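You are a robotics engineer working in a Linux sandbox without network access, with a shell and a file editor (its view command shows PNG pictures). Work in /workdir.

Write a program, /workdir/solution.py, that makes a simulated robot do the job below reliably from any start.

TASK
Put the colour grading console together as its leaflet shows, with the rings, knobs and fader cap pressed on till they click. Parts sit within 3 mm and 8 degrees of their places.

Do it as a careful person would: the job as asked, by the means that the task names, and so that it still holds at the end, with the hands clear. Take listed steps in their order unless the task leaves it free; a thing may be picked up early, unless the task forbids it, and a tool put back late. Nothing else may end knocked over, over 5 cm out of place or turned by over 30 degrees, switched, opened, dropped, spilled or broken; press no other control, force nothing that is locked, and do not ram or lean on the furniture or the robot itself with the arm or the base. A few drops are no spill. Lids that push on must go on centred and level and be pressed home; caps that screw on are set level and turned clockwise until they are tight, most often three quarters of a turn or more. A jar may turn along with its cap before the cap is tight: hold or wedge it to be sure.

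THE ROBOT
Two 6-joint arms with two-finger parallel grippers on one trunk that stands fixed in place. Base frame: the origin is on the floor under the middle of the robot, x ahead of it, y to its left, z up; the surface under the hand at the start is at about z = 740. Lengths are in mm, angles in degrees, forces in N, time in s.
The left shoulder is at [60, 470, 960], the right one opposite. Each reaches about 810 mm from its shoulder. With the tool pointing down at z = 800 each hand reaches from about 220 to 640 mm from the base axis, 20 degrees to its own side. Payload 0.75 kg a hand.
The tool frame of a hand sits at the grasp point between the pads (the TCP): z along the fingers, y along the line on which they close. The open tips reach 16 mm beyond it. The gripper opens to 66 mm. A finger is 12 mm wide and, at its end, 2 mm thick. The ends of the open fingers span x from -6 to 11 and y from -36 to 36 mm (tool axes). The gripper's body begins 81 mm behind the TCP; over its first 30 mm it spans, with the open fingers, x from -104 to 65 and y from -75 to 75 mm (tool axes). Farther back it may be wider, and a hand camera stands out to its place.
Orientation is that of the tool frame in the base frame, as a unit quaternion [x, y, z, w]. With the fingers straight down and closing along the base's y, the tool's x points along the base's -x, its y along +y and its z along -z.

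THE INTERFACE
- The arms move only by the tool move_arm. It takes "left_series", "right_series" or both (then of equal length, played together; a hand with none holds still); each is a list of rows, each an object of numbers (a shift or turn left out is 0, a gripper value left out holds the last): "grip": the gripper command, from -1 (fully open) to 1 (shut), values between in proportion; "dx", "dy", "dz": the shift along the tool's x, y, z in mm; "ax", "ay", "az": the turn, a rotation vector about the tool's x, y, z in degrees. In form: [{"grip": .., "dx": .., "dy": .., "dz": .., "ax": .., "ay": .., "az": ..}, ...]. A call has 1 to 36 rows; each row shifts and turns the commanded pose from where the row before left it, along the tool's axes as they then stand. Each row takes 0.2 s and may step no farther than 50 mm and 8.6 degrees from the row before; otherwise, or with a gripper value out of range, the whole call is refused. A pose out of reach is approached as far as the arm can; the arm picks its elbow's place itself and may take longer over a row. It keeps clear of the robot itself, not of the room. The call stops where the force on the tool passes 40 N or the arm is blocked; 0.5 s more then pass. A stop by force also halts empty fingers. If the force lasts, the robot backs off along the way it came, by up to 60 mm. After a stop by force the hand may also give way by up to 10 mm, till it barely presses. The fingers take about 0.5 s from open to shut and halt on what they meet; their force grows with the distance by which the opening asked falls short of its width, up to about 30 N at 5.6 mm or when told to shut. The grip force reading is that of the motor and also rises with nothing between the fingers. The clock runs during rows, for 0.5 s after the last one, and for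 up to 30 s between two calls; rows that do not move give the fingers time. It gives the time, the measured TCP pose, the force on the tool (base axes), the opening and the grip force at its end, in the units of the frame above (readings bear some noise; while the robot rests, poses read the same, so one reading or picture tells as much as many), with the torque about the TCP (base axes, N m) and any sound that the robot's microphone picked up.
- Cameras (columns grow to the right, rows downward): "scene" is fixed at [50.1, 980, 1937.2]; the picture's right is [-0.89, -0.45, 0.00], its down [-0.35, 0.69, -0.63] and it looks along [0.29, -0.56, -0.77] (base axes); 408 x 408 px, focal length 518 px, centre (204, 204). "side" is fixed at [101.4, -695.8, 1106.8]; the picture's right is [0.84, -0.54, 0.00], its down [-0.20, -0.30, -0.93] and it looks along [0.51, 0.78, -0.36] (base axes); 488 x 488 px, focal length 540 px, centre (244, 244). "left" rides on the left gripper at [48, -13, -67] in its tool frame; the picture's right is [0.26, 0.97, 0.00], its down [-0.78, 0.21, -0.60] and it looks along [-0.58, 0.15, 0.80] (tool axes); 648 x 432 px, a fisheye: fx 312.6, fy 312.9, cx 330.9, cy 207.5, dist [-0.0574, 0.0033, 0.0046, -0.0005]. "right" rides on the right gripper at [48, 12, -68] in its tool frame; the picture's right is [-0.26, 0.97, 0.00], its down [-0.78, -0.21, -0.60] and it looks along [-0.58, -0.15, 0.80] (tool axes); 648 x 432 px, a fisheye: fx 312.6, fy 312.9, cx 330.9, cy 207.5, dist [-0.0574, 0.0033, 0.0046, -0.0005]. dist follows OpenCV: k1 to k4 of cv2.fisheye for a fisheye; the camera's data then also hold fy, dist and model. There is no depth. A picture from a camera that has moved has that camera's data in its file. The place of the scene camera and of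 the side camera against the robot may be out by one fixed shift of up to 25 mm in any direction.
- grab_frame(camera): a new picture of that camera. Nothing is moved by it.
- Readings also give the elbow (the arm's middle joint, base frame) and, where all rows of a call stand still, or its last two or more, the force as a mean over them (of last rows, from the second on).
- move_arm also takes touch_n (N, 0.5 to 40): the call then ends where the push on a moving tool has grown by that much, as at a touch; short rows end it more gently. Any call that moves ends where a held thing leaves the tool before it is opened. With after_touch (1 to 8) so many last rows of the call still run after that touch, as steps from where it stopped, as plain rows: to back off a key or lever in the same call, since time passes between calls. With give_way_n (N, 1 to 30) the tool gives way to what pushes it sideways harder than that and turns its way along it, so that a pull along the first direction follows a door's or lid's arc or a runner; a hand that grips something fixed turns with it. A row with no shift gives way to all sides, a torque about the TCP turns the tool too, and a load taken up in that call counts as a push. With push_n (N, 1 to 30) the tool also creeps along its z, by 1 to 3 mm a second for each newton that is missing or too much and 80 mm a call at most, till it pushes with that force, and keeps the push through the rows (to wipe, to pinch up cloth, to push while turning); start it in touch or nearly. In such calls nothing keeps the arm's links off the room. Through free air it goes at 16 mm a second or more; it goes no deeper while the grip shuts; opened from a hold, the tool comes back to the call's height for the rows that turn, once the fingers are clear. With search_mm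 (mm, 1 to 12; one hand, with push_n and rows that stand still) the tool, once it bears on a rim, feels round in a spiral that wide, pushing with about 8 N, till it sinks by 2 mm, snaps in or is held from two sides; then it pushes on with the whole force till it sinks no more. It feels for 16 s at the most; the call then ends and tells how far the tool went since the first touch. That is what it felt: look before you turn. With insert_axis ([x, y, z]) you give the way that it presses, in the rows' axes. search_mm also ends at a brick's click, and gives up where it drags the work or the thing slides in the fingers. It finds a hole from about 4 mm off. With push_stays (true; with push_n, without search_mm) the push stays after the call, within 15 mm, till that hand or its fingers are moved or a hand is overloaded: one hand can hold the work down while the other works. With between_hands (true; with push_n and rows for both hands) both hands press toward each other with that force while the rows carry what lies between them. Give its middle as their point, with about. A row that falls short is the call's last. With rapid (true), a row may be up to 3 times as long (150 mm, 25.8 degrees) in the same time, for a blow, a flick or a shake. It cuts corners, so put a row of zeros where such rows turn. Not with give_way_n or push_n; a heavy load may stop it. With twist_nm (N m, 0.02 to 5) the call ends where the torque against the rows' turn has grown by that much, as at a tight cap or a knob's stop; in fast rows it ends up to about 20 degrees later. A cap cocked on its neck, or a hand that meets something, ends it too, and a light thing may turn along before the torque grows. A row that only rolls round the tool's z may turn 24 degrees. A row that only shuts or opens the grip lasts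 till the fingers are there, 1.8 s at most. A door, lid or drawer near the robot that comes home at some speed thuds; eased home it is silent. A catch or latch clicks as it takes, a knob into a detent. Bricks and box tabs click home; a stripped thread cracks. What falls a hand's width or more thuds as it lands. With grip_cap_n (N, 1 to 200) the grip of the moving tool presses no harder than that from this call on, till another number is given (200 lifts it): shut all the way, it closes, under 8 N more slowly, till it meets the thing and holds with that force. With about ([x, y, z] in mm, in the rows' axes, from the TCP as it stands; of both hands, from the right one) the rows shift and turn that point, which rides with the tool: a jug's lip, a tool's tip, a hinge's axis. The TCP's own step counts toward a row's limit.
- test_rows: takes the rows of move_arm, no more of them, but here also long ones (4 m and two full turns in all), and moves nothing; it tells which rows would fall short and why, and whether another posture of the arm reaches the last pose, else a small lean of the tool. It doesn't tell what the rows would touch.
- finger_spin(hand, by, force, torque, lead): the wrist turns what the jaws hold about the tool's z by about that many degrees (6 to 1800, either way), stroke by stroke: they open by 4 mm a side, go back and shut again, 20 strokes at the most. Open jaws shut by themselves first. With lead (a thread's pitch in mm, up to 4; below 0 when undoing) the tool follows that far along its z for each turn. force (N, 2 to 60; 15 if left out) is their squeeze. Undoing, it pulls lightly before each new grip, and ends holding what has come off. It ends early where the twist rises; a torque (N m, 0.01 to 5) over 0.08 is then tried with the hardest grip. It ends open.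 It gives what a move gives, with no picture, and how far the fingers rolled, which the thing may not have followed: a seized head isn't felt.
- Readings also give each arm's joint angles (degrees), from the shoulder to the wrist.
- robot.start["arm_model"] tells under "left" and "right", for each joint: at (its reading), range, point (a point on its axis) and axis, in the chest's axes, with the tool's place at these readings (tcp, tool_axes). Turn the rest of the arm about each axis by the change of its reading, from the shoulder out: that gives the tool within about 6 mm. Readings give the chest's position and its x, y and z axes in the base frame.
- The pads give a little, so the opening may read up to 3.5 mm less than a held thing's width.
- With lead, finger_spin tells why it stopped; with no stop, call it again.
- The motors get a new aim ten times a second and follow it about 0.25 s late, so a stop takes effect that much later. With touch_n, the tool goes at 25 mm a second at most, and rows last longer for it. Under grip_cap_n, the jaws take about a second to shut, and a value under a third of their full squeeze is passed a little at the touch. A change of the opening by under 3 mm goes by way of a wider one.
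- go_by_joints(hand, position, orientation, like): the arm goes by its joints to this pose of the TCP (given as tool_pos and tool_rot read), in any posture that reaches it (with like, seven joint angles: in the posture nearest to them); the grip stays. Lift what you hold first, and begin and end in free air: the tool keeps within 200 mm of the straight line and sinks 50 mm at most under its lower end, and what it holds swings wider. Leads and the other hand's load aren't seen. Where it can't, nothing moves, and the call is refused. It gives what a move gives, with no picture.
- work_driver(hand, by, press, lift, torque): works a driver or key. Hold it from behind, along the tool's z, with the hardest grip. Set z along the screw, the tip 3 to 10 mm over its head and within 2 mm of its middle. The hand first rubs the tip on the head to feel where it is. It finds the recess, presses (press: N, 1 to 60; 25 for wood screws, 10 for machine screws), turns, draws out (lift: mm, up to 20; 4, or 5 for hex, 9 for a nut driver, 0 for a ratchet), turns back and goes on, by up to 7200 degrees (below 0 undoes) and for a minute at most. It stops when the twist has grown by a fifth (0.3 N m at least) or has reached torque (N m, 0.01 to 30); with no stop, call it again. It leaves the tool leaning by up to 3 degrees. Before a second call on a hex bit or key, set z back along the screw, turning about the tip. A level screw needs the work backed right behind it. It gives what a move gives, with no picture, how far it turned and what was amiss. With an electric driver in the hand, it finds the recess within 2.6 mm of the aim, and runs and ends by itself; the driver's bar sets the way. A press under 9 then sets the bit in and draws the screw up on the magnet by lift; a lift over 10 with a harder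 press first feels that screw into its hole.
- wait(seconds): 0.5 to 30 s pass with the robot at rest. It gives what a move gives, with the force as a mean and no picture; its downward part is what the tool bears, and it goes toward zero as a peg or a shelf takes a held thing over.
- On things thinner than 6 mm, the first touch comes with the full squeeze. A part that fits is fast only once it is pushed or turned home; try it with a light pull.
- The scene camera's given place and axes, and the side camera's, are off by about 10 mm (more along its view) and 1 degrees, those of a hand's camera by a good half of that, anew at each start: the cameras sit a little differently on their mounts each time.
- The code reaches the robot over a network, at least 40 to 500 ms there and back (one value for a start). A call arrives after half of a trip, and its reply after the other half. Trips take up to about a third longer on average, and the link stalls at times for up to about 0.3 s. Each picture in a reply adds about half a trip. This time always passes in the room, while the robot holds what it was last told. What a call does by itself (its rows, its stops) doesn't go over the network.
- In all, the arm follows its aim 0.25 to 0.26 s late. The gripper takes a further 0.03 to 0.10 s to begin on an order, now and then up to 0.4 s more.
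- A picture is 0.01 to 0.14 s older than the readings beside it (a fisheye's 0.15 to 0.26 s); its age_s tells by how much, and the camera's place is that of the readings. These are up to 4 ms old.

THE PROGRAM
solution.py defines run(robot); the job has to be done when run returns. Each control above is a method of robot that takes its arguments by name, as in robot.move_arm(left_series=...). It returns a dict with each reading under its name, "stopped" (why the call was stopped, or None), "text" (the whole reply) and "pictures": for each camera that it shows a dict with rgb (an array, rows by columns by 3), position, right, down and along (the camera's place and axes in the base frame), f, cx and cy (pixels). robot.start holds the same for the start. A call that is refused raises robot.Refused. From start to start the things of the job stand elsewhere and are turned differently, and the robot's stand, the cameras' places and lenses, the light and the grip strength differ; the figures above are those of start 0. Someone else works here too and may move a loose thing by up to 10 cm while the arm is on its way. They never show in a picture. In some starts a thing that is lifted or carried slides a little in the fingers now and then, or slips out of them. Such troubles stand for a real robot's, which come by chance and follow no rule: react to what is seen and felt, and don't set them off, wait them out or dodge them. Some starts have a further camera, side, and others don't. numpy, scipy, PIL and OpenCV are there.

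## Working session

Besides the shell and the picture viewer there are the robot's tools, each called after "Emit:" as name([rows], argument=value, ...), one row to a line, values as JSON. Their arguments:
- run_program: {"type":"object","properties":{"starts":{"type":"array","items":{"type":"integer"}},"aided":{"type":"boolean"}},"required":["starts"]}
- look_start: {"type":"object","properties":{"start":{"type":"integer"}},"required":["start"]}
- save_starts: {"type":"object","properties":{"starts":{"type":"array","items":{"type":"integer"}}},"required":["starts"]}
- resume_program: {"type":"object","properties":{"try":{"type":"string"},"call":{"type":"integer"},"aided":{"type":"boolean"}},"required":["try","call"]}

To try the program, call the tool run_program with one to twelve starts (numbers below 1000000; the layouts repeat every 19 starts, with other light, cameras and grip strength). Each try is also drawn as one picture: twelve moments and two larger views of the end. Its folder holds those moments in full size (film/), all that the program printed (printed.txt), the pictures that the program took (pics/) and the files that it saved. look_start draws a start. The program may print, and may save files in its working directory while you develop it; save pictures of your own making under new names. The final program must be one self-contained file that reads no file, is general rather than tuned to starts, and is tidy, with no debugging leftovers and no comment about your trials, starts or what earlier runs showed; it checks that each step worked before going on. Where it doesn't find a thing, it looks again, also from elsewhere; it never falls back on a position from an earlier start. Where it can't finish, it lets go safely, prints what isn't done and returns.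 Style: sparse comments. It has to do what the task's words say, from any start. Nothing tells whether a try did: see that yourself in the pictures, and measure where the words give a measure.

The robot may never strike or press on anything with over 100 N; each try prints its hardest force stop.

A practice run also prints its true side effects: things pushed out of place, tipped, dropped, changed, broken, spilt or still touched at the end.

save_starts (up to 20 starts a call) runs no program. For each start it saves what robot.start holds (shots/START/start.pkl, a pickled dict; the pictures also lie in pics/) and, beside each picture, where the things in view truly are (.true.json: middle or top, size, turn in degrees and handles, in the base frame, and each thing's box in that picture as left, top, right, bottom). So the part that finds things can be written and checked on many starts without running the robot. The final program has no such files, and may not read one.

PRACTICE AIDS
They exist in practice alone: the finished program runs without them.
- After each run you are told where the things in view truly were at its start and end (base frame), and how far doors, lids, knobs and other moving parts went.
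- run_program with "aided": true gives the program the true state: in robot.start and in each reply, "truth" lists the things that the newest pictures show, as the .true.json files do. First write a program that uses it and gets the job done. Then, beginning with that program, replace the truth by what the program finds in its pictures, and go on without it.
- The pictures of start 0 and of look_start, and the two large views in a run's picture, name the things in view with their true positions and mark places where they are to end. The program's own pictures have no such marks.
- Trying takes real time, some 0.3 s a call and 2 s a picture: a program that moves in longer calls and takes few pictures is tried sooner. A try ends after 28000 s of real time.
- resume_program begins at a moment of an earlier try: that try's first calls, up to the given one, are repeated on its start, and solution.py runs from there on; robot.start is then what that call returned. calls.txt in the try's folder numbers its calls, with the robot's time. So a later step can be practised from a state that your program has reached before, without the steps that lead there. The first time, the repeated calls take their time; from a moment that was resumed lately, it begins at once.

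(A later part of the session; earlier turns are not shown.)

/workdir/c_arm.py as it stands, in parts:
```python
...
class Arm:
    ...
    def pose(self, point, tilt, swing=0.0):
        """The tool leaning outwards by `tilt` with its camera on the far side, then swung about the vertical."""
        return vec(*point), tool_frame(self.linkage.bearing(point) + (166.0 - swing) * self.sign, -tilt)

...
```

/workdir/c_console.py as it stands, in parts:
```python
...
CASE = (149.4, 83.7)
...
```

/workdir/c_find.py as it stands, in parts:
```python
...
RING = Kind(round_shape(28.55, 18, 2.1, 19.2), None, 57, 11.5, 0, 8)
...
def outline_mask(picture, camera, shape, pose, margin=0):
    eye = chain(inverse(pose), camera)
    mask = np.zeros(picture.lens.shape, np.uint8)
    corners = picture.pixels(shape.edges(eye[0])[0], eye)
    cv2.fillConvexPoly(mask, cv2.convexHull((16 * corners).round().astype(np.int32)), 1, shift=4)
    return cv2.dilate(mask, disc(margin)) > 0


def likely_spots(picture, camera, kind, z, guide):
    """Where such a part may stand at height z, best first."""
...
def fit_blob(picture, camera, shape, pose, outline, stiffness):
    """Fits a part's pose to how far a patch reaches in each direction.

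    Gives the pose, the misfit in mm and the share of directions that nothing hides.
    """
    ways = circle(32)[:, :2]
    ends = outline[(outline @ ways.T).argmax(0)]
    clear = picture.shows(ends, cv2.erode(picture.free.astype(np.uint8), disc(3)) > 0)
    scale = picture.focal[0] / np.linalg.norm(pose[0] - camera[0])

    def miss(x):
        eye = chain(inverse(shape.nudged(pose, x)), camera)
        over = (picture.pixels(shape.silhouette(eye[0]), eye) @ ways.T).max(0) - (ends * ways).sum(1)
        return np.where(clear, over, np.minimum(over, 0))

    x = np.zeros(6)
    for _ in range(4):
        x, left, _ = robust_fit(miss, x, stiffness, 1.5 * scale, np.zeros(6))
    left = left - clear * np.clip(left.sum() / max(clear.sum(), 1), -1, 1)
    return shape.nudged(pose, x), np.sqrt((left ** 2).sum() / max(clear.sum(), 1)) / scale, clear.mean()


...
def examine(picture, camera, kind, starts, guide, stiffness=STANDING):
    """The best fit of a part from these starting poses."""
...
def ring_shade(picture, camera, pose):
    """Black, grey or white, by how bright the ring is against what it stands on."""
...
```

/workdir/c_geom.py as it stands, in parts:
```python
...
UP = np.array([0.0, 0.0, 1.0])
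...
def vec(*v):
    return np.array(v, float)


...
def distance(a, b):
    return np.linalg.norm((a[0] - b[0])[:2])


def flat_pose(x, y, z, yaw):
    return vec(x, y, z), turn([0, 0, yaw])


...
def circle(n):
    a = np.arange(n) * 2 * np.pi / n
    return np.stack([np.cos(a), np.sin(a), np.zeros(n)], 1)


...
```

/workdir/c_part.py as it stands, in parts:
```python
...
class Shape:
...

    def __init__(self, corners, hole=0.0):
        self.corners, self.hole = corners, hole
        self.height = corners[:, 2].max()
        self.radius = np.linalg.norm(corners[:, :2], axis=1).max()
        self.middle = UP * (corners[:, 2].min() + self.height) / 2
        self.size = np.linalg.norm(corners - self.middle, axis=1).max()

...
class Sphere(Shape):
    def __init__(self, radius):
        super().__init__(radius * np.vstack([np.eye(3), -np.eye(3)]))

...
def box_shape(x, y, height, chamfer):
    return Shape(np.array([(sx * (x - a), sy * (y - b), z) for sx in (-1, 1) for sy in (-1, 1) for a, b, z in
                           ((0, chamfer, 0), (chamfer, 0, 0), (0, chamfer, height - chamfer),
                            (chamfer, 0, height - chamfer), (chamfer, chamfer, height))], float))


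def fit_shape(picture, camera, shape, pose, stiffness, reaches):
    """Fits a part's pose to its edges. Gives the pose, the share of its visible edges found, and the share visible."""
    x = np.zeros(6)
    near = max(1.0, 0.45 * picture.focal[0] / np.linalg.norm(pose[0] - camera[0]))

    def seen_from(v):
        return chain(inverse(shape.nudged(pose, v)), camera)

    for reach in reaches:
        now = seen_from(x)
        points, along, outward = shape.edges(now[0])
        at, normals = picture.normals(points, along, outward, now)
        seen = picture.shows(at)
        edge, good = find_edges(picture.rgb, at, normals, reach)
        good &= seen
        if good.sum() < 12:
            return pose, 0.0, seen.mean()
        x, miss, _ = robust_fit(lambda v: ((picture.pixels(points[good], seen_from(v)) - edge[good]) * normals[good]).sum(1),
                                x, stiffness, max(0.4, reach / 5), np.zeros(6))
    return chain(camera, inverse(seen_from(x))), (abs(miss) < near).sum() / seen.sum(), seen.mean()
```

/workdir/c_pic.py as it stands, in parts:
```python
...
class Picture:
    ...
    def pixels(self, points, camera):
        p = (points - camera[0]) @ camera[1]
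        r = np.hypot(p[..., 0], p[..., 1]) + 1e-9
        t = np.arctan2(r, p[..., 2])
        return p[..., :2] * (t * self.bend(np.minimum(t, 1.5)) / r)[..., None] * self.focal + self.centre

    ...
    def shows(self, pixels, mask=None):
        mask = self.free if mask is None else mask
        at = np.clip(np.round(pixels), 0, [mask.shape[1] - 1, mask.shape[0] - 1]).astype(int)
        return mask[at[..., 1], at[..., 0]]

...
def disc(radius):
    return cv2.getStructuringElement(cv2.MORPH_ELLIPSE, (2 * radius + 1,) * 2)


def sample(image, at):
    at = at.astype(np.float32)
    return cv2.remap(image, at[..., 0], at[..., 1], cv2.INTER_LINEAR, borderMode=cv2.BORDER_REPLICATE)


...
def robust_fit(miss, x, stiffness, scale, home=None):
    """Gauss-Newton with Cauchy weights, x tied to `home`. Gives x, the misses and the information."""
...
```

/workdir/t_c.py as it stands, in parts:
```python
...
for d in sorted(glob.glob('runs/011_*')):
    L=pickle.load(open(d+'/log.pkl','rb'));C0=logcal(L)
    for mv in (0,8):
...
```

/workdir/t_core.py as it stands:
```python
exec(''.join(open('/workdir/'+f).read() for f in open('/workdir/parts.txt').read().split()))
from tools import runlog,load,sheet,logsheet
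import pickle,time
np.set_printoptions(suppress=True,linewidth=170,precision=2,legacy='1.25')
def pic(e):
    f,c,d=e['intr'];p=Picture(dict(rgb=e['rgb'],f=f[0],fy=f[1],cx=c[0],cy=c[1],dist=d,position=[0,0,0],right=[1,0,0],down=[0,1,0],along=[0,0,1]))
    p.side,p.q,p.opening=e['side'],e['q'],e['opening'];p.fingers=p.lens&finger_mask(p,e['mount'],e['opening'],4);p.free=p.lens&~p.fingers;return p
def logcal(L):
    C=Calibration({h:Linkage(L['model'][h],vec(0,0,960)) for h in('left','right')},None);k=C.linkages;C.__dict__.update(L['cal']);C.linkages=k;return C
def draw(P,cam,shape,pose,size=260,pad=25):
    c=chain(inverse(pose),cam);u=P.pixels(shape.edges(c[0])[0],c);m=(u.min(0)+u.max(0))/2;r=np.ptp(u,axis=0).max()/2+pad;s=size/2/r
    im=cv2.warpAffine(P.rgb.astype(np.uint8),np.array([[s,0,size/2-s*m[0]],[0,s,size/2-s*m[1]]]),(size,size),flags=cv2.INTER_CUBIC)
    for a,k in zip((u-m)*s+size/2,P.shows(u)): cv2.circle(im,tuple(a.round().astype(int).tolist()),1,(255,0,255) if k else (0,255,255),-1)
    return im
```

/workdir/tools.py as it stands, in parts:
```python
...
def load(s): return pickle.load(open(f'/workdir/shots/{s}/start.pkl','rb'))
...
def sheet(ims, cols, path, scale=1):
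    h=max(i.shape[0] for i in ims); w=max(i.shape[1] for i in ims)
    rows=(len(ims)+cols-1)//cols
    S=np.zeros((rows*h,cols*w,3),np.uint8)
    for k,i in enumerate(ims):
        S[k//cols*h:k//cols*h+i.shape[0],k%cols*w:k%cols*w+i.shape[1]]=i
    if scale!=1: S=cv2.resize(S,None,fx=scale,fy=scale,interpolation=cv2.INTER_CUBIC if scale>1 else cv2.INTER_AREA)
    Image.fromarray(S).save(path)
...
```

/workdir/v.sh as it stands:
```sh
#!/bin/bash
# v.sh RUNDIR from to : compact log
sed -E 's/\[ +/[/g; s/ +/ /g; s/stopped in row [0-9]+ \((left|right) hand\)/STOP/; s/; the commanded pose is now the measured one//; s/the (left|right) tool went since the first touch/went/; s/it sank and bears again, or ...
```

Emit:
run_program(starts=[1,2,3,4,6,8,9,10,11,13,14,15], aided=true)

```text
start 1: the program ran to its end; ended at 407 s after 243 calls; force stops 0; side effects: none; picture: runs/013_start1/film.png
truly, at the start (base frame, mm): grading console case middle [481.0, -88.0, 763.0], turned -100.0 degrees; trackball middle [388.0, 125.0, 765.0], turned -92.0 degrees; trackball middle [458.0, 122.0, 765.0], turned -92.0 degrees; trackball middle [528.0, 120.0, 765.0], turned -92.0 degrees; black trackball ring middle [624.0, -304.0, 749.0], turned 98.0 degrees; grey trackball ring middle [412.0, -320.0, 749.0], turned 111.0 degrees; white trackball ring middle [544.0, -337.0, 749.0], turned 88.0 degrees; red trim knob middle [527.0, 234.0, 749.0], turned 53.0 degrees; green trim knob middle [622.0, 129.0, 749.0], turned 106.0 degrees; blue trim knob middle [445.0, 199.0, 749.0], turned 87.0 degrees; yellow fader cap middle [690.0, 153.0, 749.0], turned -23.0 degrees; ball rest middle [458.0, 122.0, 744.0], turned -92.0 degrees
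truly, at the end (base frame, mm): grading console case middle [481.0, -88.0, 763.0], turned -100.0 degrees; trackball middle [452.0, -82.0, 783.0], turned -98.0 degrees; trackball middle [434.0, -175.0, 783.0], turned -96.0 degrees; trackball middle [468.0, 12.0, 783.0], turned -104.0 degrees; black trackball ring middle [610.0, -372.0, 749.0], turned 99.0 degrees; grey trackball ring middle [412.0, -320.0, 749.0], turned 111.0 degrees; white trackball ring middle [544.0, -337.0, 749.0], turned 88.0 degrees; red trim knob middle [527.0, 234.0, 749.0], turned 53.0 degrees; green trim knob middle [622.0, 129.0, 749.0], turned 106.0 degrees; blue trim knob middle [445.0, 199.0, 749.0], turned 87.0 degrees; yellow fader cap middle [690.0, 153.0, 749.0], turned -23.0 degrees; white guide roller middle [433.0, -540.0, 752.0], turned -90.0 degrees; brass thumb nut middle [440.0, -475.0, 747.0], turned 90.0 degrees; white guide roller middle [491.0, -540.0, 752.0], turned -90.0 degrees; brass thumb nut middle [500.0, -475.0, 747.0], turned 90.0 degrees; ball rest middle [453.0, 126.0, 744.0], turned -92.0 degrees

start 2: the program ran to its end; ended at 918 s after 697 calls; force stops 1, the hardest at 40 N; side effects: none; picture: runs/013_start2/film.png
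truly, at the start (base frame, mm): grading console case middle [537.0, -79.0, 763.0], turned -92.0 degrees; trackball middle [398.0, 132.0, 765.0], turned -89.0 degrees; trackball middle [468.0, 133.0, 765.0], turned -89.0 degrees; trackball middle [538.0, 134.0, 765.0], turned -89.0 degrees; black trackball ring middle [644.0, -348.0, 749.0], turned 88.0 degrees; grey trackball ring middle [309.0, -248.0, 749.0], turned 75.0 degrees; white trackball ring middle [398.0, -307.0, 749.0], turned 81.0 degrees; red trim knob middle [495.0, 192.0, 749.0], turned 96.0 degrees; green trim knob middle [562.0, 201.0, 749.0], turned 92.0 degrees; blue trim knob middle [440.0, 192.0, 749.0], turned 70.0 degrees; yellow fader cap middle [536.0, 242.0, 749.0], turned -4.0 degrees; ball rest middle [468.0, 133.0, 744.0], turned -89.0 degrees
truly, at the end (base frame, mm): grading console case middle [538.0, -79.0, 763.0], turned -92.0 degrees; trackball middle [505.0, -173.0, 783.0], turned -117.0 degrees; trackball middle [507.0, -78.0, 783.0], turned -101.0 degrees; trackball middle [512.0, 17.0, 783.0], turned -100.0 degrees; black trackball ring middle [511.0, 17.0, 781.0], turned 125.0 degrees; grey trackball ring middle [508.0, -78.0, 781.0], turned 74.0 degrees; white trackball ring middle [504.0, -173.0, 781.0], turned 90.0 degrees; red trim knob middle [594.0, 37.0, 784.0], turned 106.0 degrees; green trim knob middle [348.0, 9.0, 749.0], turned 56.0 degrees; blue trim knob middle [440.0, 192.0, 749.0], turned 70.0 degrees; yellow fader cap middle [536.0, 242.0, 749.0], turned -4.0 degrees; ball rest middle [466.0, 133.0, 744.0], turned -89.0 degrees

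start 3: the program ran to its end; ended at 360 s after 247 calls; force stops 0; side effects: none; picture: runs/013_start3/film.png
truly, at the start (base frame, mm): grading console case middle [547.0, -92.0, 763.0], turned -80.0 degrees; trackball middle [437.0, 131.0, 765.0], turned -95.0 degrees; trackball middle [507.0, 126.0, 765.0], turned -95.0 degrees; trackball middle [576.0, 120.0, 765.0], turned -95.0 degrees; black trackball ring middle [621.0, -339.0, 749.0], turned 79.0 degrees; grey trackball ring middle [332.0, -270.0, 749.0], turned 97.0 degrees; white trackball ring middle [486.0, -343.0, 749.0], turned 104.0 degrees; red trim knob middle [643.0, 198.0, 749.0], turned 125.0 degrees; green trim knob middle [577.0, 202.0, 749.0], turned 77.0 degrees; blue trim knob middle [358.0, 103.0, 749.0], turned 94.0 degrees; yellow fader cap middle [529.0, 231.0, 749.0], turned 2.0 degrees; ball rest middle [507.0, 126.0, 744.0], turned -95.0 degrees
truly, at the end (base frame, mm): grading console case middle [547.0, -92.0, 763.0], turned -80.0 degrees; trackball middle [533.0, -191.0, 783.0], turned -121.0 degrees; trackball middle [517.0, -98.0, 783.0], turned -108.0 degrees; trackball middle [502.0, -4.0, 783.0], turned -109.0 degrees; black trackball ring middle [621.0, -339.0, 749.0], turned 79.0 degrees; grey trackball ring middle [332.0, -270.0, 749.0], turned 97.0 degrees; white trackball ring middle [486.0, -343.0, 749.0], turned 104.0 degrees; red trim knob middle [643.0, 198.0, 749.0], turned 125.0 degrees; green trim knob middle [577.0, 202.0, 749.0], turned 77.0 degrees; blue trim knob middle [358.0, 103.0, 749.0], turned 94.0 degrees; yellow fader cap middle [529.0, 231.0, 749.0], turned 2.0 degrees; white guide roller middle [433.0, -540.0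, 752.0], turned -90.0 degrees; brass thumb nut middle [440.0, -475.0, 747.0], turned 90.0 degrees; white guide roller middle [491.0, -540.0, 752.0], turned -90.0 degrees; brass thumb nut middle [500.0, -475.0, 747.0], turned 90.0 degrees; steel sprocket middle [556.0, -540.0, 752.0], turned -65.0 degrees

start 4: the program ran to its end; ended at 304 s after 228 calls; force stops 0; side effects: none; picture: runs/013_start4/film.png
truly, at the start (base frame, mm): grading console case middle [505.0, -86.0, 763.0], turned -78.0 degrees; trackball middle [465.0, 128.0, 765.0], turned -91.0 degrees; trackball middle [535.0, 127.0, 765.0], turned -91.0 degrees; trackball middle [605.0, 126.0, 765.0], turned -91.0 degrees; black trackball ring middle [688.0, -298.0, 749.0], turned 106.0 degrees; grey trackball ring middle [411.0, -319.0, 749.0], turned 110.0 degrees; white trackball ring middle [549.0, -346.0, 749.0], turned 69.0 degrees; red trim knob middle [559.0, 233.0, 749.0], turned 103.0 degrees; green trim knob middle [515.0, 211.0, 749.0], turned 75.0 degrees; blue trim knob middle [438.0, 232.0, 749.0], turned 110.0 degrees; yellow fader cap middle [621.0, 200.0, 749.0], turned 22.0 degrees
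truly, at the end (base frame, mm): grading console case middle [505.0, -86.0, 763.0], turned -78.0 degrees; trackball middle [476.0, -92.0, 783.0], turned -105.0 degrees; trackball middle [494.0, -185.0, 783.0], turned -56.0 degrees; trackball middle [456.0, 1.0, 783.0], turned -104.0 degrees; black trackball ring middle [688.0, -298.0, 749.0], turned 106.0 degrees; grey trackball ring middle [411.0, -319.0, 749.0], turned 110.0 degrees; white trackball ring middle [549.0, -346.0, 749.0], turned 69.0 degrees; red trim knob middle [559.0, 233.0, 749.0], turned 103.0 degrees; green trim knob middle [515.0, 211.0, 749.0], turned 75.0 degrees; blue trim knob middle [438.0, 232.0, 749.0], turned 110.0 degrees; yellow fader cap middle [621.0, 200.0, 749.0], turned 22.0 degrees; white guide roller middle [433.0, -540.0, 752.0], turned -90.0 degrees; brass thumb nut middle [440.0, -475.0, 747.0], turned 90.0 degrees; white guide roller middle [491.0, -540.0, 752.0], turned -90.0 degrees; brass thumb nut middle [500.0, -475.0, 747.0], turned 90.0 degrees; steel sprocket middle [556.0, -540.0, 752.0], turned -65.0 degrees

start 6: the program ran to its end; ended at 283 s after 214 calls; force stops 0; side effects: none; picture: runs/013_start6/film.png
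truly, at the start (base frame, mm): grading console case middle [518.0, -43.0, 763.0], turned -74.0 degrees; trackball middle [506.0, 175.0, 765.0], turned -90.0 degrees; trackball middle [576.0, 175.0, 765.0], turned -90.0 degrees; trackball middle [646.0, 175.0, 765.0], turned -90.0 degrees; black trackball ring middle [685.0, -282.0, 749.0], turned 89.0 degrees; grey trackball ring middle [449.0, -280.0, 749.0], turned 79.0 degrees; white trackball ring middle [584.0, -285.0, 749.0], turned 117.0 degrees; red trim knob middle [429.0, 233.0, 749.0], turned 122.0 degrees; green trim knob middle [628.0, 284.0, 749.0], turned 110.0 degrees; blue trim knob middle [494.0, 269.0, 749.0], turned 66.0 degrees; yellow fader cap middle [550.0, 278.0, 749.0], turned 2.0 degrees; ball rest middle [576.0, 175.0, 744.0], turned -90.0 degrees; brass thumb nut middle [490.0, -425.0, 747.0], turned 90.0 degrees
truly, at the end (base frame, mm): grading console case middle [518.0, -43.0, 763.0], turned -74.0 degrees; trackball middle [515.0, -143.0, 783.0], turned -117.0 degrees; trackball middle [489.0, -51.0, 783.0], turned -111.0 degrees; trackball middle [463.0, 39.0, 783.0], turned -109.0 degrees; black trackball ring middle [685.0, -282.0, 749.0], turned 89.0 degrees; grey trackball ring middle [449.0, -280.0, 749.0], turned 79.0 degrees; white trackball ring middle [584.0, -285.0, 749.0], turned 117.0 degrees; red trim knob middle [429.0, 233.0, 749.0], turned 122.0 degrees; green trim knob middle [628.0, 284.0, 749.0], turned 110.0 degrees; blue trim knob middle [494.0, 269.0, 749.0], turned 66.0 degrees; yellow fader cap middle [550.0, 278.0, 749.0], turned 2.0 degrees; white guide roller middle [483.0, -490.0, 752.0], turned -90.0 degrees; brass thumb nut middle [490.0, -425.0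, 747.0], turned 90.0 degrees; white guide roller middle [541.0, -490.0, 752.0], turned -90.0 degrees; brass thumb nut middle [550.0, -425.0, 747.0], turned 90.0 degrees; steel sprocket middle [606.0, -490.0, 752.0], turned -65.0 degrees

start 8: the program ran to its end; ended at 411 s after 314 calls; force stops 0; side effects: none; picture: runs/013_start8/film.png
truly, at the start (base frame, mm): grading console case middle [514.0, -91.0, 763.0], turned -94.0 degrees; trackball middle [451.0, 113.0, 765.0], turned -84.0 degrees; trackball middle [521.0, 121.0, 765.0], turned -84.0 degrees; trackball middle [590.0, 129.0, 765.0], turned -84.0 degrees; black trackball ring middle [696.0, -292.0, 749.0], turned 81.0 degrees; grey trackball ring middle [328.0, -226.0, 749.0], turned 108.0 degrees; white trackball ring middle [544.0, -351.0, 749.0], turned 70.0 degrees; red trim knob middle [507.0, 217.0, 749.0], turned 80.0 degrees; green trim knob middle [550.0, 208.0, 749.0], turned 104.0 degrees; blue trim knob middle [433.0, 234.0, 749.0], turned 60.0 degrees; yellow fader cap middle [611.0, 225.0, 749.0], turned -6.0 degrees; ball rest middle [521.0, 121.0, 744.0], turned -84.0 degrees
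truly, at the end (base frame, mm): grading console case middle [514.0, -91.0, 763.0], turned -94.0 degrees; trackball middle [478.0, -185.0, 783.0], turned -112.0 degrees; trackball middle [484.0, -90.0, 783.0], turned -93.0 degrees; trackball middle [490.0, 5.0, 783.0], turned -96.0 degrees; black trackball ring middle [489.0, 5.0, 781.0], turned 113.0 degrees; grey trackball ring middle [328.0, -226.0, 749.0], turned 108.0 degrees; white trackball ring middle [483.0, -90.0, 781.0], turned 100.0 degrees; red trim knob middle [507.0, 217.0, 749.0], turned 80.0 degrees; green trim knob middle [550.0, 208.0, 749.0], turned 104.0 degrees; blue trim knob middle [433.0, 234.0, 749.0], turned 60.0 degrees; yellow fader cap middle [611.0, 225.0, 749.0], turned -6.0 degrees; white guide roller middle [433.0, -540.0, 752.0], turned -90.0 degrees; brass thumb nut middle [440.0, -475.0, 747.0], turned 90.0 degrees; white guide roller middle [491.0, -540.0, 752.0], turned -90.0 degrees; brass thumb nut middle [500.0, -475.0, 747.0], turned 90.0 degrees; steel sprocket middle [556.0, -540.0, 752.0], turned -65.0 degrees

start 9: the program ran to its end; ended at 598 s after 494 calls; force stops 0; side effects: none; picture: runs/013_start9/film.png
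truly, at the start (base frame, mm): grading console case middle [497.0, -95.0, 763.0], turned -100.0 degrees; trackball middle [466.0, 133.0, 765.0], turned -93.0 degrees; trackball middle [536.0, 129.0, 765.0], turned -93.0 degrees; trackball middle [606.0, 125.0, 765.0], turned -93.0 degrees; black trackball ring middle [664.0, -211.0, 749.0], turned 92.0 degrees; grey trackball ring middle [402.0, -321.0, 749.0], turned 83.0 degrees; white trackball ring middle [563.0, -322.0, 749.0], turned 62.0 degrees; red trim knob middle [506.0, 234.0, 749.0], turned 115.0 degrees; green trim knob middle [573.0, 190.0, 749.0], turned 77.0 degrees; blue trim knob middle [352.0, 87.0, 749.0], turned 87.0 degrees; yellow fader cap middle [683.0, 172.0, 749.0], turned -43.0 degrees
truly, at the end (base frame, mm): grading console case middle [497.0, -95.0, 763.0], turned -100.0 degrees; trackball middle [451.0, -183.0, 783.0], turned -114.0 degrees; trackball middle [467.0, -89.0, 783.0], turned -109.0 degrees; trackball middle [484.0, 4.0, 783.0], turned -106.0 degrees; black trackball ring middle [484.0, 4.0, 781.0], turned 118.0 degrees; grey trackball ring middle [467.0, -89.0, 781.0], turned 103.0 degrees; white trackball ring middle [451.0, -183.0, 781.0], turned 82.0 degrees; red trim knob middle [568.0, 12.0, 784.0], turned 111.0 degrees; green trim knob middle [560.0, -35.0, 784.0], turned 33.0 degrees; blue trim knob middle [552.0, -82.0, 784.0], turned 68.0 degrees; yellow fader cap middle [529.0, -210.0, 784.0], turned -100.0 degrees; white guide roller middle [433.0, -540.0, 752.0], turned -90.0 degrees; brass thumb nut middle [440.0, -475.0, 747.0], turned 90.0 degrees; white guide roller middle [491.0, -540.0, 752.0], turned -90.0 degrees; brass thumb nut middle [500.0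, -475.0, 747.0], turned 90.0 degrees; steel sprocket middle [556.0, -540.0, 752.0], turned -65.0 degrees

start 10: the program ran to its end; ended at 363 s after 242 calls; force stops 0; side effects: none; picture: runs/013_start10/film.png
truly, at the start (base frame, mm): grading console case middle [504.0, -103.0, 763.0], turned -96.0 degrees; trackball middle [485.0, 121.0, 765.0], turned -93.0 degrees; trackball middle [555.0, 117.0, 765.0], turned -93.0 degrees; trackball middle [625.0, 113.0, 765.0], turned -93.0 degrees; black trackball ring middle [657.0, -262.0, 749.0], turned 61.0 degrees; grey trackball ring middle [352.0, -240.0, 749.0], turned 86.0 degrees; white trackball ring middle [486.0, -305.0, 749.0], turned 90.0 degrees; red trim knob middle [400.0, 143.0, 749.0], turned 54.0 degrees; green trim knob middle [583.0, 199.0, 749.0], turned 84.0 degrees; blue trim knob middle [501.0, 222.0, 749.0], turned 53.0 degrees; yellow fader cap middle [674.0, 196.0, 749.0], turned 6.0 degrees; brass thumb nut middle [440.0, -475.0, 747.0], turned 90.0 degrees; brass thumb nut middle [500.0, -475.0, 747.0], turned 90.0 degrees; red film gate middle [575.0, -468.0, 760.0], turned -5.0 degrees; white guide roller middle [433.0, -540.0, 752.0], turned -90.0 degrees; ball rest middle [555.0, 117.0, 744.0], turned -93.0 degrees
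truly, at the end (base frame, mm): grading console case middle [504.0, -103.0, 763.0], turned -96.0 degrees; trackball middle [465.0, -195.0, 783.0], turned -115.0 degrees; trackball middle [483.0, -5.0, 783.0], turned -108.0 degrees; trackball middle [474.0, -101.0, 783.0], turned -163.0 degrees; black trackball ring middle [657.0, -262.0, 749.0], turned 61.0 degrees; grey trackball ring middle [352.0, -240.0, 749.0], turned 86.0 degrees; white trackball ring middle [486.0, -305.0, 749.0], turned 90.0 degrees; red trim knob middle [400.0, 143.0, 749.0], turned 54.0 degrees; green trim knob middle [583.0, 199.0, 749.0], turned 84.0 degrees; blue trim knob middle [501.0, 222.0, 749.0], turned 53.0 degrees; yellow fader cap middle [674.0, 196.0, 749.0], turned 6.0 degrees; white guide roller middle [433.0, -540.0, 752.0], turned -90.0 degrees; brass thumb nut middle [440.0, -475.0, 747.0], turned 90.0 degrees; white guide roller middle [491.0, -540.0, 752.0], turned -90.0 degrees; brass thumb nut middle [500.0, -475.0, 747.0], turned 90.0 degrees; steel sprocket middle [556.0, -540.0, 752.0], turned -65.0 degrees

start 11: the program ran to its end; ended at 697 s after 498 calls; force stops 0; side effects: none; picture: runs/013_start11/film.png
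truly, at the start (base frame, mm): grading console case middle [477.0, -95.0, 763.0], turned -79.0 degrees; trackball middle [477.0, 122.0, 765.0], turned -89.0 degrees; trackball middle [547.0, 124.0, 765.0], turned -89.0 degrees; trackball middle [617.0, 126.0, 765.0], turned -89.0 degrees; black trackball ring middle [651.0, -289.0, 749.0], turned 92.0 degrees; grey trackball ring middle [419.0, -325.0, 749.0], turned 91.0 degrees; white trackball ring middle [565.0, -334.0, 749.0], turned 74.0 degrees; red trim knob middle [488.0, 204.0, 749.0], turned 104.0 degrees; green trim knob middle [542.0, 187.0, 749.0], turned 104.0 degrees; blue trim knob middle [549.0, 237.0, 749.0], turned 57.0 degrees; yellow fader cap middle [688.0, 210.0, 749.0], turned -5.0 degrees; brass thumb nut middle [440.0, -475.0, 747.0], turned 90.0 degrees; brass thumb nut middle [500.0, -475.0, 747.0], turned 90.0 degrees; red film gate middle [575.0, -468.0, 760.0], turned -5.0 degrees
truly, at the end (base frame, mm): grading console case middle [477.0, -95.0, 763.0], turned -79.0 degrees; trackball middle [466.0, -194.0, 783.0], turned -118.0 degrees; trackball middle [448.0, -100.0, 783.0], turned -108.0 degrees; trackball middle [429.0, -7.0, 783.0], turned -111.0 degrees; black trackball ring middle [429.0, -7.0, 781.0], turned 127.0 degrees; grey trackball ring middle [447.0, -101.0, 781.0], turned 108.0 degrees; white trackball ring middle [466.0, -194.0, 781.0], turned 93.0 degrees; red trim knob middle [505.0, 31.0, 784.0], turned 92.0 degrees; green trim knob middle [514.0, -16.0, 784.0], turned 123.0 degrees; blue trim knob middle [524.0, -63.0, 784.0], turned -1.0 degrees; yellow fader cap middle [549.0, -191.0, 784.0], turned -79.0 degrees; brass thumb nut middle [440.0, -475.0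, 747.0], turned 90.0 degrees; white guide roller middle [433.0, -540.0, 752.0], turned -90.0 degrees; white guide roller middle [491.0, -540.0, 752.0], turned -90.0 degrees; brass thumb nut middle [500.0, -475.0, 747.0], turned 90.0 degrees; red film gate middle [575.0, -468.0, 760.0], turned -5.0 degrees

start 13: the program ran to its end; ended at 604 s after 429 calls; force stops 1, the hardest at 40 N; side effects: none; picture: runs/013_start13/film.png
truly, at the start (base frame, mm): grading console case middle [537.0, -87.0, 763.0], turned -77.0 degrees; trackball middle [391.0, 128.0, 765.0], turned -89.0 degrees; trackball middle [461.0, 129.0, 765.0], turned -89.0 degrees; trackball middle [531.0, 131.0, 765.0], turned -89.0 degrees; black trackball ring middle [613.0, -308.0, 749.0], turned 73.0 degrees; grey trackball ring middle [320.0, -198.0, 749.0], turned 74.0 degrees; white trackball ring middle [447.0, -331.0, 749.0], turned 124.0 degrees; red trim knob middle [488.0, 190.0, 749.0], turned 105.0 degrees; green trim knob middle [620.0, 181.0, 749.0], turned 81.0 degrees; blue trim knob middle [374.0, 61.0, 749.0], turned 51.0 degrees; yellow fader cap middle [633.0, 138.0, 749.0], turned 14.0 degrees; ball rest middle [461.0, 129.0, 744.0], turned -89.0 degrees
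truly, at the end (base frame, mm): grading console case middle [537.0, -87.0, 763.0], turned -77.0 degrees; trackball middle [486.0, -1.0, 783.0], turned -90.0 degrees; trackball middle [508.0, -94.0, 783.0], turned -86.0 degrees; trackball middle [529.0, -187.0, 783.0], turned -117.0 degrees; black trackball ring middle [486.0, -2.0, 781.0], turned 106.0 degrees; grey trackball ring middle [508.0, -94.0, 781.0], turned 69.0 degrees; white trackball ring middle [529.0, -187.0, 781.0], turned 137.0 degrees; red trim knob middle [561.0, 39.0, 784.0], turned 98.0 degrees; green trim knob middle [572.0, -7.0, 784.0], turned 65.0 degrees; blue trim knob middle [583.0, -54.0, 784.0], turned 15.0 degrees; yellow fader cap middle [612.0, -181.0, 784.0], turned -77.0 degrees; white guide roller middle [433.0, -540.0, 752.0], turned -90.0 degrees; brass thumb nut middle [440.0, -475.0, 747.0], turned 90.0 degrees; white guide roller middle [491.0, -540.0, 752.0], turned -90.0 degrees; brass thumb nut middle [500.0, -475.0, 747.0], turned 90.0 degrees; steel sprocket middle [556.0, -540.0, 752.0], turned -65.0 degrees

start 14: the program ran to its end; ended at 305 s after 201 calls; force stops 0; side effects: none; picture: runs/013_start14/film.png
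truly, at the start (base frame, mm): grading console case middle [540.0, -93.0, 763.0], turned -101.0 degrees; trackball middle [460.0, 122.0, 765.0], turned -87.0 degrees; trackball middle [530.0, 126.0, 765.0], turned -87.0 degrees; trackball middle [600.0, 129.0, 765.0], turned -87.0 degrees; black trackball ring middle [629.0, -321.0, 749.0], turned 68.0 degrees; grey trackball ring middle [390.0, -324.0, 749.0], turned 99.0 degrees; white trackball ring middle [487.0, -326.0, 749.0], turned 81.0 degrees; red trim knob middle [523.0, 213.0, 749.0], turned 79.0 degrees; green trim knob middle [643.0, 187.0, 749.0], turned 73.0 degrees; blue trim knob middle [384.0, 110.0, 749.0], turned 82.0 degrees; yellow fader cap middle [601.0, 230.0, 749.0], turned -12.0 degrees
truly, at the end (base frame, mm): grading console case middle [540.0, -93.0, 763.0], turned -101.0 degrees; trackball middle [491.0, -180.0, 783.0], turned -110.0 degrees; trackball middle [510.0, -86.0, 783.0], turned -102.0 degrees; trackball middle [530.0, 6.0, 783.0], turned -100.0 degrees; black trackball ring middle [629.0, -321.0, 749.0], turned 68.0 degrees; grey trackball ring middle [390.0, -324.0, 749.0], turned 99.0 degrees; white trackball ring middle [487.0, -326.0, 749.0], turned 81.0 degrees; red trim knob middle [523.0, 213.0, 749.0], turned 79.0 degrees; green trim knob middle [643.0, 187.0, 749.0], turned 73.0 degrees; blue trim knob middle [384.0, 110.0, 749.0], turned 82.0 degrees; yellow fader cap middle [601.0, 230.0, 749.0], turned -12.0 degrees; white guide roller middle [433.0, -540.0, 752.0], turned -90.0 degrees; brass thumb nut middle [440.0, -475.0, 747.0], turned 90.0 degrees; white guide roller middle [491.0, -540.0, 752.0], turned -90.0 degrees; brass thumb nut middle [500.0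, -475.0, 747.0], turned 90.0 degrees; steel sprocket middle [556.0, -540.0, 752.0], turned -65.0 degrees

start 15: the program ran to its end; ended at 335 s after 209 calls; force stops 0; side effects: none; picture: runs/013_start15/film.png
truly, at the start (base frame, mm): grading console case middle [502.0, -99.0, 763.0], turned -87.0 degrees; trackball middle [382.0, 111.0, 765.0], turned -83.0 degrees; trackball middle [452.0, 120.0, 765.0], turned -83.0 degrees; trackball middle [521.0, 128.0, 765.0], turned -83.0 degrees; black trackball ring middle [693.0, -286.0, 749.0], turned 69.0 degrees; grey trackball ring middle [316.0, -211.0, 749.0], turned 87.0 degrees; white trackball ring middle [589.0, -312.0, 749.0], turned 61.0 degrees; red trim knob middle [502.0, 200.0, 749.0], turned 100.0 degrees; green trim knob middle [628.0, 87.0, 749.0], turned 90.0 degrees; blue trim knob middle [545.0, 237.0, 749.0], turned 88.0 degrees; yellow fader cap middle [679.0, 135.0, 749.0], turned -12.0 degrees; ball rest middle [452.0, 120.0, 744.0], turned -83.0 degrees
truly, at the end (base frame, mm): grading console case middle [502.0, -99.0, 763.0], turned -87.0 degrees; trackball middle [472.0, -101.0, 783.0], turned -99.0 degrees; trackball middle [477.0, -195.0, 783.0], turned -105.0 degrees; trackball middle [467.0, -5.0, 783.0], turned -95.0 degrees; black trackball ring middle [693.0, -286.0, 749.0], turned 69.0 degrees; grey trackball ring middle [316.0, -211.0, 749.0], turned 87.0 degrees; white trackball ring middle [589.0, -312.0, 749.0], turned 61.0 degrees; red trim knob middle [502.0, 200.0, 749.0], turned 100.0 degrees; green trim knob middle [628.0, 87.0, 749.0], turned 90.0 degrees; blue trim knob middle [545.0, 237.0, 749.0], turned 88.0 degrees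; yellow fader cap middle [679.0, 135.0, 749.0], turned -12.0 degrees; white guide roller middle [433.0, -540.0, 752.0], turned -90.0 degrees; brass thumb nut middle [440.0, -475.0, 747.0], turned 90.0 degrees; white guide roller middle [491.0, -540.0, 752.0], turned -90.0 degrees; brass thumb nut middle [500.0, -475.0, 747.0], turned 90.0 degrees; ball rest middle [448.0, 117.0, 744.0], turned -83.0 degrees
```

```bash
cd /workdir
for s in 1 3 4 6 10 14 15 8; do echo "--- $s"; ./v.sh 013_start$s | grep -v -E "held|con |seated|exam|^ (File|new|~|try|return|self|raise)|^$" | awk '/install black/{f=1} f' | head -14 | cut -c1-120 | tr '\n' ';' | cut -c1-700; echo; done; grep -h cpu runs/013*/out.txt | awk '{printf "%s/%d/%s ",$1,$3,$5}'
```

```text
--- 1
 259 == install black ring call 163; 259 leg right cost 8 tilt 20 w 57 head -149 -116 [631.7 -295.4 739.5] -> [472.6 17.1 772.7] 0.0s; 269 #36 reloc None; 273 #37 reloc None; 273 == search black ring call 170; 300 leg right cost 8 tilt 20 w 57 head -155 -116 [619.8 -364.1 740.3] -> [472.4 17.6 774.0 ] 0.1s; 305 #44 reloc None; 309 #45 reloc None; 309 == search black ring call 194; 406 FAILED a,**k:f(old,*a,**k);<run_path>.Stuck: it is nowhere to be seen; 406 cpu 48.34618105 pics 62 calls 243;

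--- 3
 248 == install black ring call 185; 248 leg right cost 8 tilt 20 w 57 head -153 -119 [621.5 -340.4 738.4] -> [502.0 -3.3 770.3] 0.1s; 257 #40 reloc None; 260 #41 reloc 2.7; 260 leg right cost 8 tilt 20 w 57 head -153 -119 [621.7 -337.7 738.0 ] -> [502.0 -3.3 770.3] 0.1s; 264 #42 reloc None; 267 #43 reloc None; 267 == search black ring call 198; 359 FAILED a,**k:f(old,*a,**k);<run_path>.Stuck: it is nowhere to be seen; 359 cpu 59.01362842 pics 60 calls 247;

--- 4
 207 == install black ring call 166; 207 leg right cost 10 tilt 23 w 57 head -152 -116 [694.9 -310.1 736.8] -> [458.9 0.7 770.0 ] 0.0s; 216 #38 reloc None; 218 #39 reloc 13.6; 218 leg right cost 10 tilt 23 w 57 head -151 -116 [691.7 -296.9 736.0 ] -> [458.9 0.7 770.0 ] 0.0s; 221 #40 reloc None; 224 #41 reloc None; 224 == search black ring call 179; 303 FAILED a,**k:f(old,*a,**k);<run_path>.Stuck: it is nowhere to be seen; 303 cpu 46.078043068 pics 58 calls 228;

--- 6
 193 == install black ring call 158; 193 leg right cost 8 tilt 20 w 57 head -150 -114 [678.2 -288.4 737.5] -> [459.7 34.7 770.6] 0.0s; 201 #36 reloc None; 204 #37 reloc None; 204 == search black ring call 165; 283 FAILED a,**k:f(old,*a,**k);<run_path>.Stuck: it is nowhere to be seen; 283 cpu 50.861506193 pics 54 calls 214;

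--- 10
 265 == install black ring call 183; 265 leg right cost 8 tilt 20 w 57 head -149 -118 [671.6 -286.2 739.6] -> [485.3 -3.6 771.8] 0.0s; 274 #40 reloc 31.2; 274 leg right cost 8 tilt 20 w 57 head -146 -118 [663.3 -256.1 737.9] -> [485.3 -3.6 771.8] 0.1s; 278 #41 reloc None; 281 #42 reloc None; 281 == search black ring call 193; 363 FAILED a,**k:f(old,*a,**k);<run_path>.Stuck: it is nowhere to be seen; 363 cpu 52.160285 pics 59 calls 242;

--- 14
 205 == install black ring call 142; 205 leg right cost 13 tilt 29 w 57 head -153 -121 [637.0 -334.8 739.5] -> [532.8 6.7 769.7] 0.1s; 213 #33 reloc 16.1; 213 leg right cost 13 tilt 29 w 57 head -151 -121 [633.2 -319.1 737.3] -> [532.8 6.7 769.7] 0.1s; 217 #34 reloc None; 220 #35 reloc None; 220 == search black ring call 152; 304 FAILED a,**k:f(old,*a,**k);<run_path>.Stuck: it is nowhere to be seen; 304 cpu 69.6397566 pics 52 calls 201;

--- 15
 240 == install black ring call 159; 240 == search black ring call 159; 335 FAILED a,**k:f(old,*a,**k);<run_path>.Stuck: it is nowhere to be seen; 335 cpu 48.588541711 pics 52 calls 209;

--- 8
 176 == install black ring call 134; 176 leg right cost 10 tilt 26 w 57 head -150 -118 [695.5 -284.6 739.1] -> [490.9 6.4 772.5] 0.1s; 185 #30 reloc None; 188 #31 reloc 6.4; 188 leg right cost 10 tilt 26 w 57 head -150 -118 [698.0 -290.5 740.3] -> [490.9 6.4 772.5] 0.1s; 191 #32 reloc None; 194 #33 reloc 0.3; 194 leg right cost 10 tilt 26 w 57 head -150 -118 [697.9 -290.8 740.4] -> [490.9 6.4 772.5] 0.1s; 197 #34 reloc None; 200 #35 reloc 0.4; 200 leg right cost 10 tilt 26 w 57 head -150 -118 [698.2 -290.6 740.4] -> [490.9 6.4 772.5] 0.1s; 203 #36 reloc 0.6; 209 #37 bottom [0.3 -0.0 -0.4 0.0 0.0 13.0 ] mis 0.84 vis 0.97 tool [2.5 -0.2 10.9]; 223 seek (14, 5) call 176;

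406/48/62 363/52/59 697/52/100 604/38/88 304/69/52 335/48/52 918/176/157 359/59/60 303/46/58 283/50/54 411/50/75 598/57/99 
```

```bash
cd /workdir; cat > t_l.py <<'E'
from t_core import *
import glob
def entries(pat):
    for d in sorted(glob.glob('runs/'+pat)):
        try: L=pickle.load(open(d+'/log.pkl','rb'))
        except FileNotFoundError: continue
        for i,e in enumerate(L['log']): yield d[5:].replace('_start','/'),i,e
def true_things(e):
    c=[t for t in e['truth'] or [] if 'case' in t['name']]
    return {t['name']:t for t in e['truth'] or []}
E
cat > t_m.py <<'E'
from t_l import *
ims=[]
want={'013/1':[36,37,44],'013/3':[40,42,43],'013/4':[38,40],'013/6':[36,37],'013/10':[41],'013/14':[34],'013/8':[30]}
for d,i,e in entries('013*'):
    if i in want.get(d,[]):
        P=pic(e);cam=e['camera'];sp=likely_spots(P,cam,RING,e['table'],None);t=true_things(e).get('black trackball ring')
        if not t: print(d,i,'no truth');continue
        t=vec(*t['centre'][:2],e['table']);k=np.argmin([np.linalg.norm(s-t) for s in sp]);s=examine(P,cam,RING,[flat_pose(*sp[k],0)],None)
        print(d,i,k,len(sp),'%.0f'%np.linalg.norm(sp[k]-t),'%.2f %.2f'%s[1:],ring_shade(P,cam,s.pose))
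        ims.append(draw(P,cam,RING.shape,s.pose,210,25))
sheet(ims,7,'tmp/a.png')
E
python t_m.py
```

```text
013/1 36 2 4 17 1.94 0.35 black
013/1 37 2 12 16 1.91 0.55 black
013/1 44 0 6 12 2.60 1.00 black
013/10 41 0 12 8 2.60 1.00 black
013/14 34 0 8 4 2.60 1.00 black
013/3 40 1 10 1 2.60 1.00 black
013/3 42 1 11 1 2.55 1.00 black
013/3 43 1 12 2 1.44 1.00 black
013/4 38 0 8 5 1.44 1.00 black
013/4 40 0 7 4 2.60 1.00 black
013/6 36 0 7 9 2.60 1.00 black
013/6 37 0 12 9 2.60 1.00 black
013/8 30 0 12 1 2.60 1.00 black
```

View /workdir/tmp/a.png

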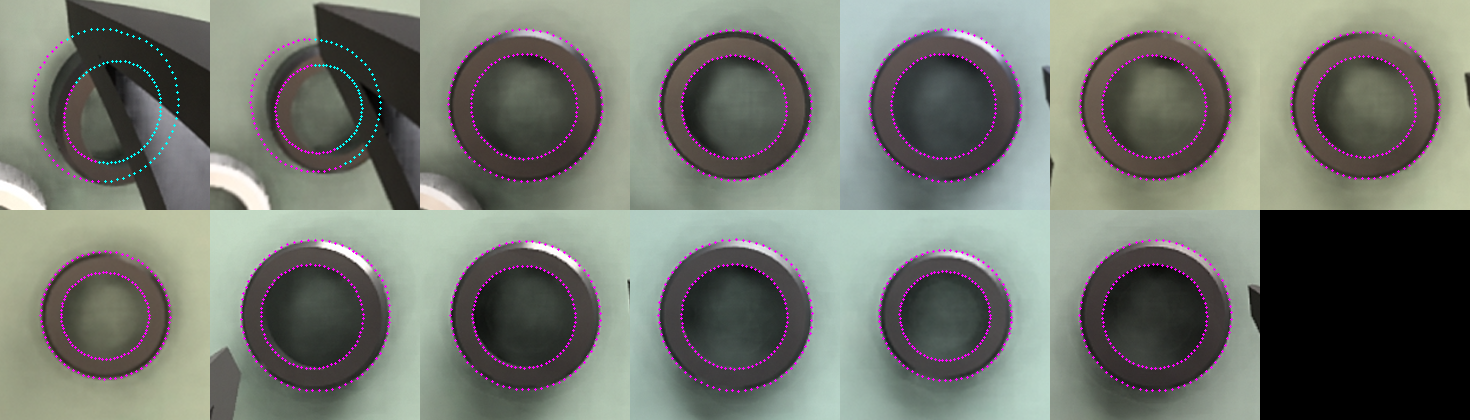

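```bash
cd /workdir; python - <<'E'
s=open('c_part.py').read()
s=s.replace('''    def __init__(self, corners, hole=0.0):
        self.corners, self.hole = corners, hole
''','''    def __init__(self, corners, hole=0.0, unseen=(5,)):
        self.corners, self.hole = corners, hole
        self.locks = 50.0 * np.isin(np.arange(6), unseen)   # turns that don't show are not fitted
''')
s=s.replace("super().__init__(radius * np.vstack([np.eye(3), -np.eye(3)]))","super().__init__(radius * np.vstack([np.eye(3), -np.eye(3)]), unseen=(3, 4, 5))")
s=s.replace("(chamfer, chamfer, height))], float))","(chamfer, chamfer, height))], float), unseen=())")
s=s.replace("x, stiffness, max(0.4, reach / 5)","x, stiffness + shape.locks, max(0.4, reach / 5)")
open('c_part.py','w').write(s)
s=open('c_find.py').read()
s=s.replace("robust_fit(miss, x, stiffness, 1.5","robust_fit(miss, x, stiffness + shape.locks, 1.5")
open('c_find.py','w').write(s)
E
cat > t_m.py <<'E'
from t_l import *
import sys
R=[]
for n,(d,i,e) in enumerate(entries('013*')):
    if e['side']!='right' or n%2!=int(sys.argv[1]) or e['part'] or e['console'] is None: continue
    if not('ring' in e['tag'] or any(k in e['tag'] for k in('black','grey','white','calib'))): continue
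    P=pic(e);cam=e['camera'];con=e['console']
    off=lambda p:not (abs((p-con[0])@con[1])[:2]<vec(*CASE)).all()
    T=[t for t in e['truth'] if 'ring' in t['name'] and t['centre'][2]<755];used=set()
    for k,sp in enumerate(filter(off,likely_spots(P,cam,RING,e['table'],None))):
        s=examine(P,cam,RING,[flat_pose(*sp,0)],None);m=[t for t in T if np.linalg.norm(s.pose[0][:2]-t['centre'][:2])<20]
        if s.visible<.3: continue
        f=None
        if m:
            p=s.pose[0]
            def val(pts,q):
                at=P.pixels(pts,cam);at=at[P.shows(at)];return np.percentile(sample(P.rgb,at[None])[0],q,axis=0) if len(at) else np.ones(3)
            ins=cv2.erode(outline_mask(P,cam,RING.shape,s.pose).astype(np.uint8),disc(2))>0
            f=dict(top=val(p+circle(48)*23+18*UP,50),tab=val(p+circle(48)*58,60),tab2=val(p+circle(48)*58,85),p10=np.percentile(P.rgb[ins&P.free],10,axis=0),shade=ring_shade(P,cam,s.pose))
        R.append(dict(d=d,i=i,k=k,name=m[0]['name'][:5] if m else None,mis=s.misfit,vis=s.visible,pose=s.pose,f=f,dist=np.linalg.norm(cam[0]-s.pose[0]),dz=s.pose[0][2]-e['table'],ob=distance(cam,s.pose)/(cam[0][2]-755)))
pickle.dump(R,open('tmp/ring%s.pkl'%sys.argv[1],'wb'))
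E
cat > t_m2.py <<'E'
from t_l import *
R=pickle.load(open('tmp/ring0.pkl','rb'))+pickle.load(open('tmp/ring1.pkl','rb'))
best={}
for r in R:
    k=(r['d'],r['i'],r['name'])
    if r['name'] and (k not in best or r['mis']<best[k]['mis']): best[k]=r
for n in('black','grey ','white'):
    for lo,hi in((0,190),(190,600)):
        H=[r for r in best.values() if r['name']==n and r['vis']>.7 and lo<r['dist']<hi]
        print(n,lo,len(H),'mis',np.percentile([r['mis'] for r in H],[50,90,100]),'dz',np.percentile([r['dz'] for r in H],[0,50,100]),'wrong',sum(r['f']['shade']!=n.strip() for r in H),'ratio',np.percentile([np.log(r['f']['top'].mean()/r['f']['tab'].mean()) for r in H],[0,5,50,95,100]),'rank',max(r['k'] for r in H))
print('false',np.sort([r['mis'] for r in R if not r['name'] and r['vis']>.6])[:12])
for r in best.values():
    if r['f']['shade']!=r['name'].strip() and r['vis']>.6 and r['mis']<1.3: print(r['d'],r['i'],r['name'],r['f']['shade'],*[r['f'][k].round() for k in('top','tab','p10')],'%.0f %.1f'%(r['dist'],r['ob']))
E
export OMP_NUM_THREADS=1; python t_m.py 0 & python t_m.py 1; wait; python t_m2.py
```

```text
black 0 35 mis [0.63 1.1  1.44] dz [-2.26  0.03  0.44] wrong 0 ratio [-1.25 -1.23 -1.1  -0.75 -0.73] rank 1
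black 190 42 mis [0.48 0.83 2.04] dz [-1.55 -0.49  0.35] wrong 0 ratio [-1.39 -1.18 -0.86 -0.6  -0.25] rank 2
grey  0 9 mis [0.88 1.05 1.06] dz [-0.7   0.01  0.93] wrong 0 ratio [-0.25 -0.17  0.01  0.1   0.11] rank 1
grey  190 83 mis [0.67 0.99 2.11] dz [-0.95 -0.37  0.35] wrong 5 ratio [-0.27 -0.05  0.02  0.08  0.13] rank 4
white 0 13 mis [0.6  0.74 0.91] dz [-1.05  0.12  0.62] wrong 1 ratio [0.07 0.07 0.35 0.47 0.52] rank 1
white 190 67 mis [0.54 0.76 1.07] dz [-1.37 -0.5   0.33] wrong 0 ratio [0.15 0.22 0.34 0.45 0.51] rank 2
false [0.26 0.45 0.6  1.29 1.43 1.5  1.55 1.57 1.57 1.58 1.62 1.62]
013/10 48 grey  white [191. 182. 177.] [168. 182. 163.] [68. 73. 74.] 379 1.1
013/15 37 grey  white [188. 186. 186.] [181. 203. 189.] [85. 91. 88.] 434 1.1
013/15 41 grey  white [168. 167. 167.] [154. 172. 160.] [74. 81. 77.] 411 1.3
013/8 42 white grey [249. 246. 252.] [229. 239. 228.] [86. 88. 79.] 162 0.3
013/8 52 grey  white [156. 146. 146.] [155. 166. 153.] [55. 58. 52.] 436 1.0
013/8 56 grey  white [152. 143. 141.] [129. 137. 126.] [53. 55. 51.] 406 1.2
013/8 64 grey  white [152. 143. 142.] [128. 139. 127.] [52. 54. 50.] 408 1.2
013/15 40 grey  white [188. 184. 184.] [167. 187. 174.] [79. 88. 83.] 314 0.7
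```

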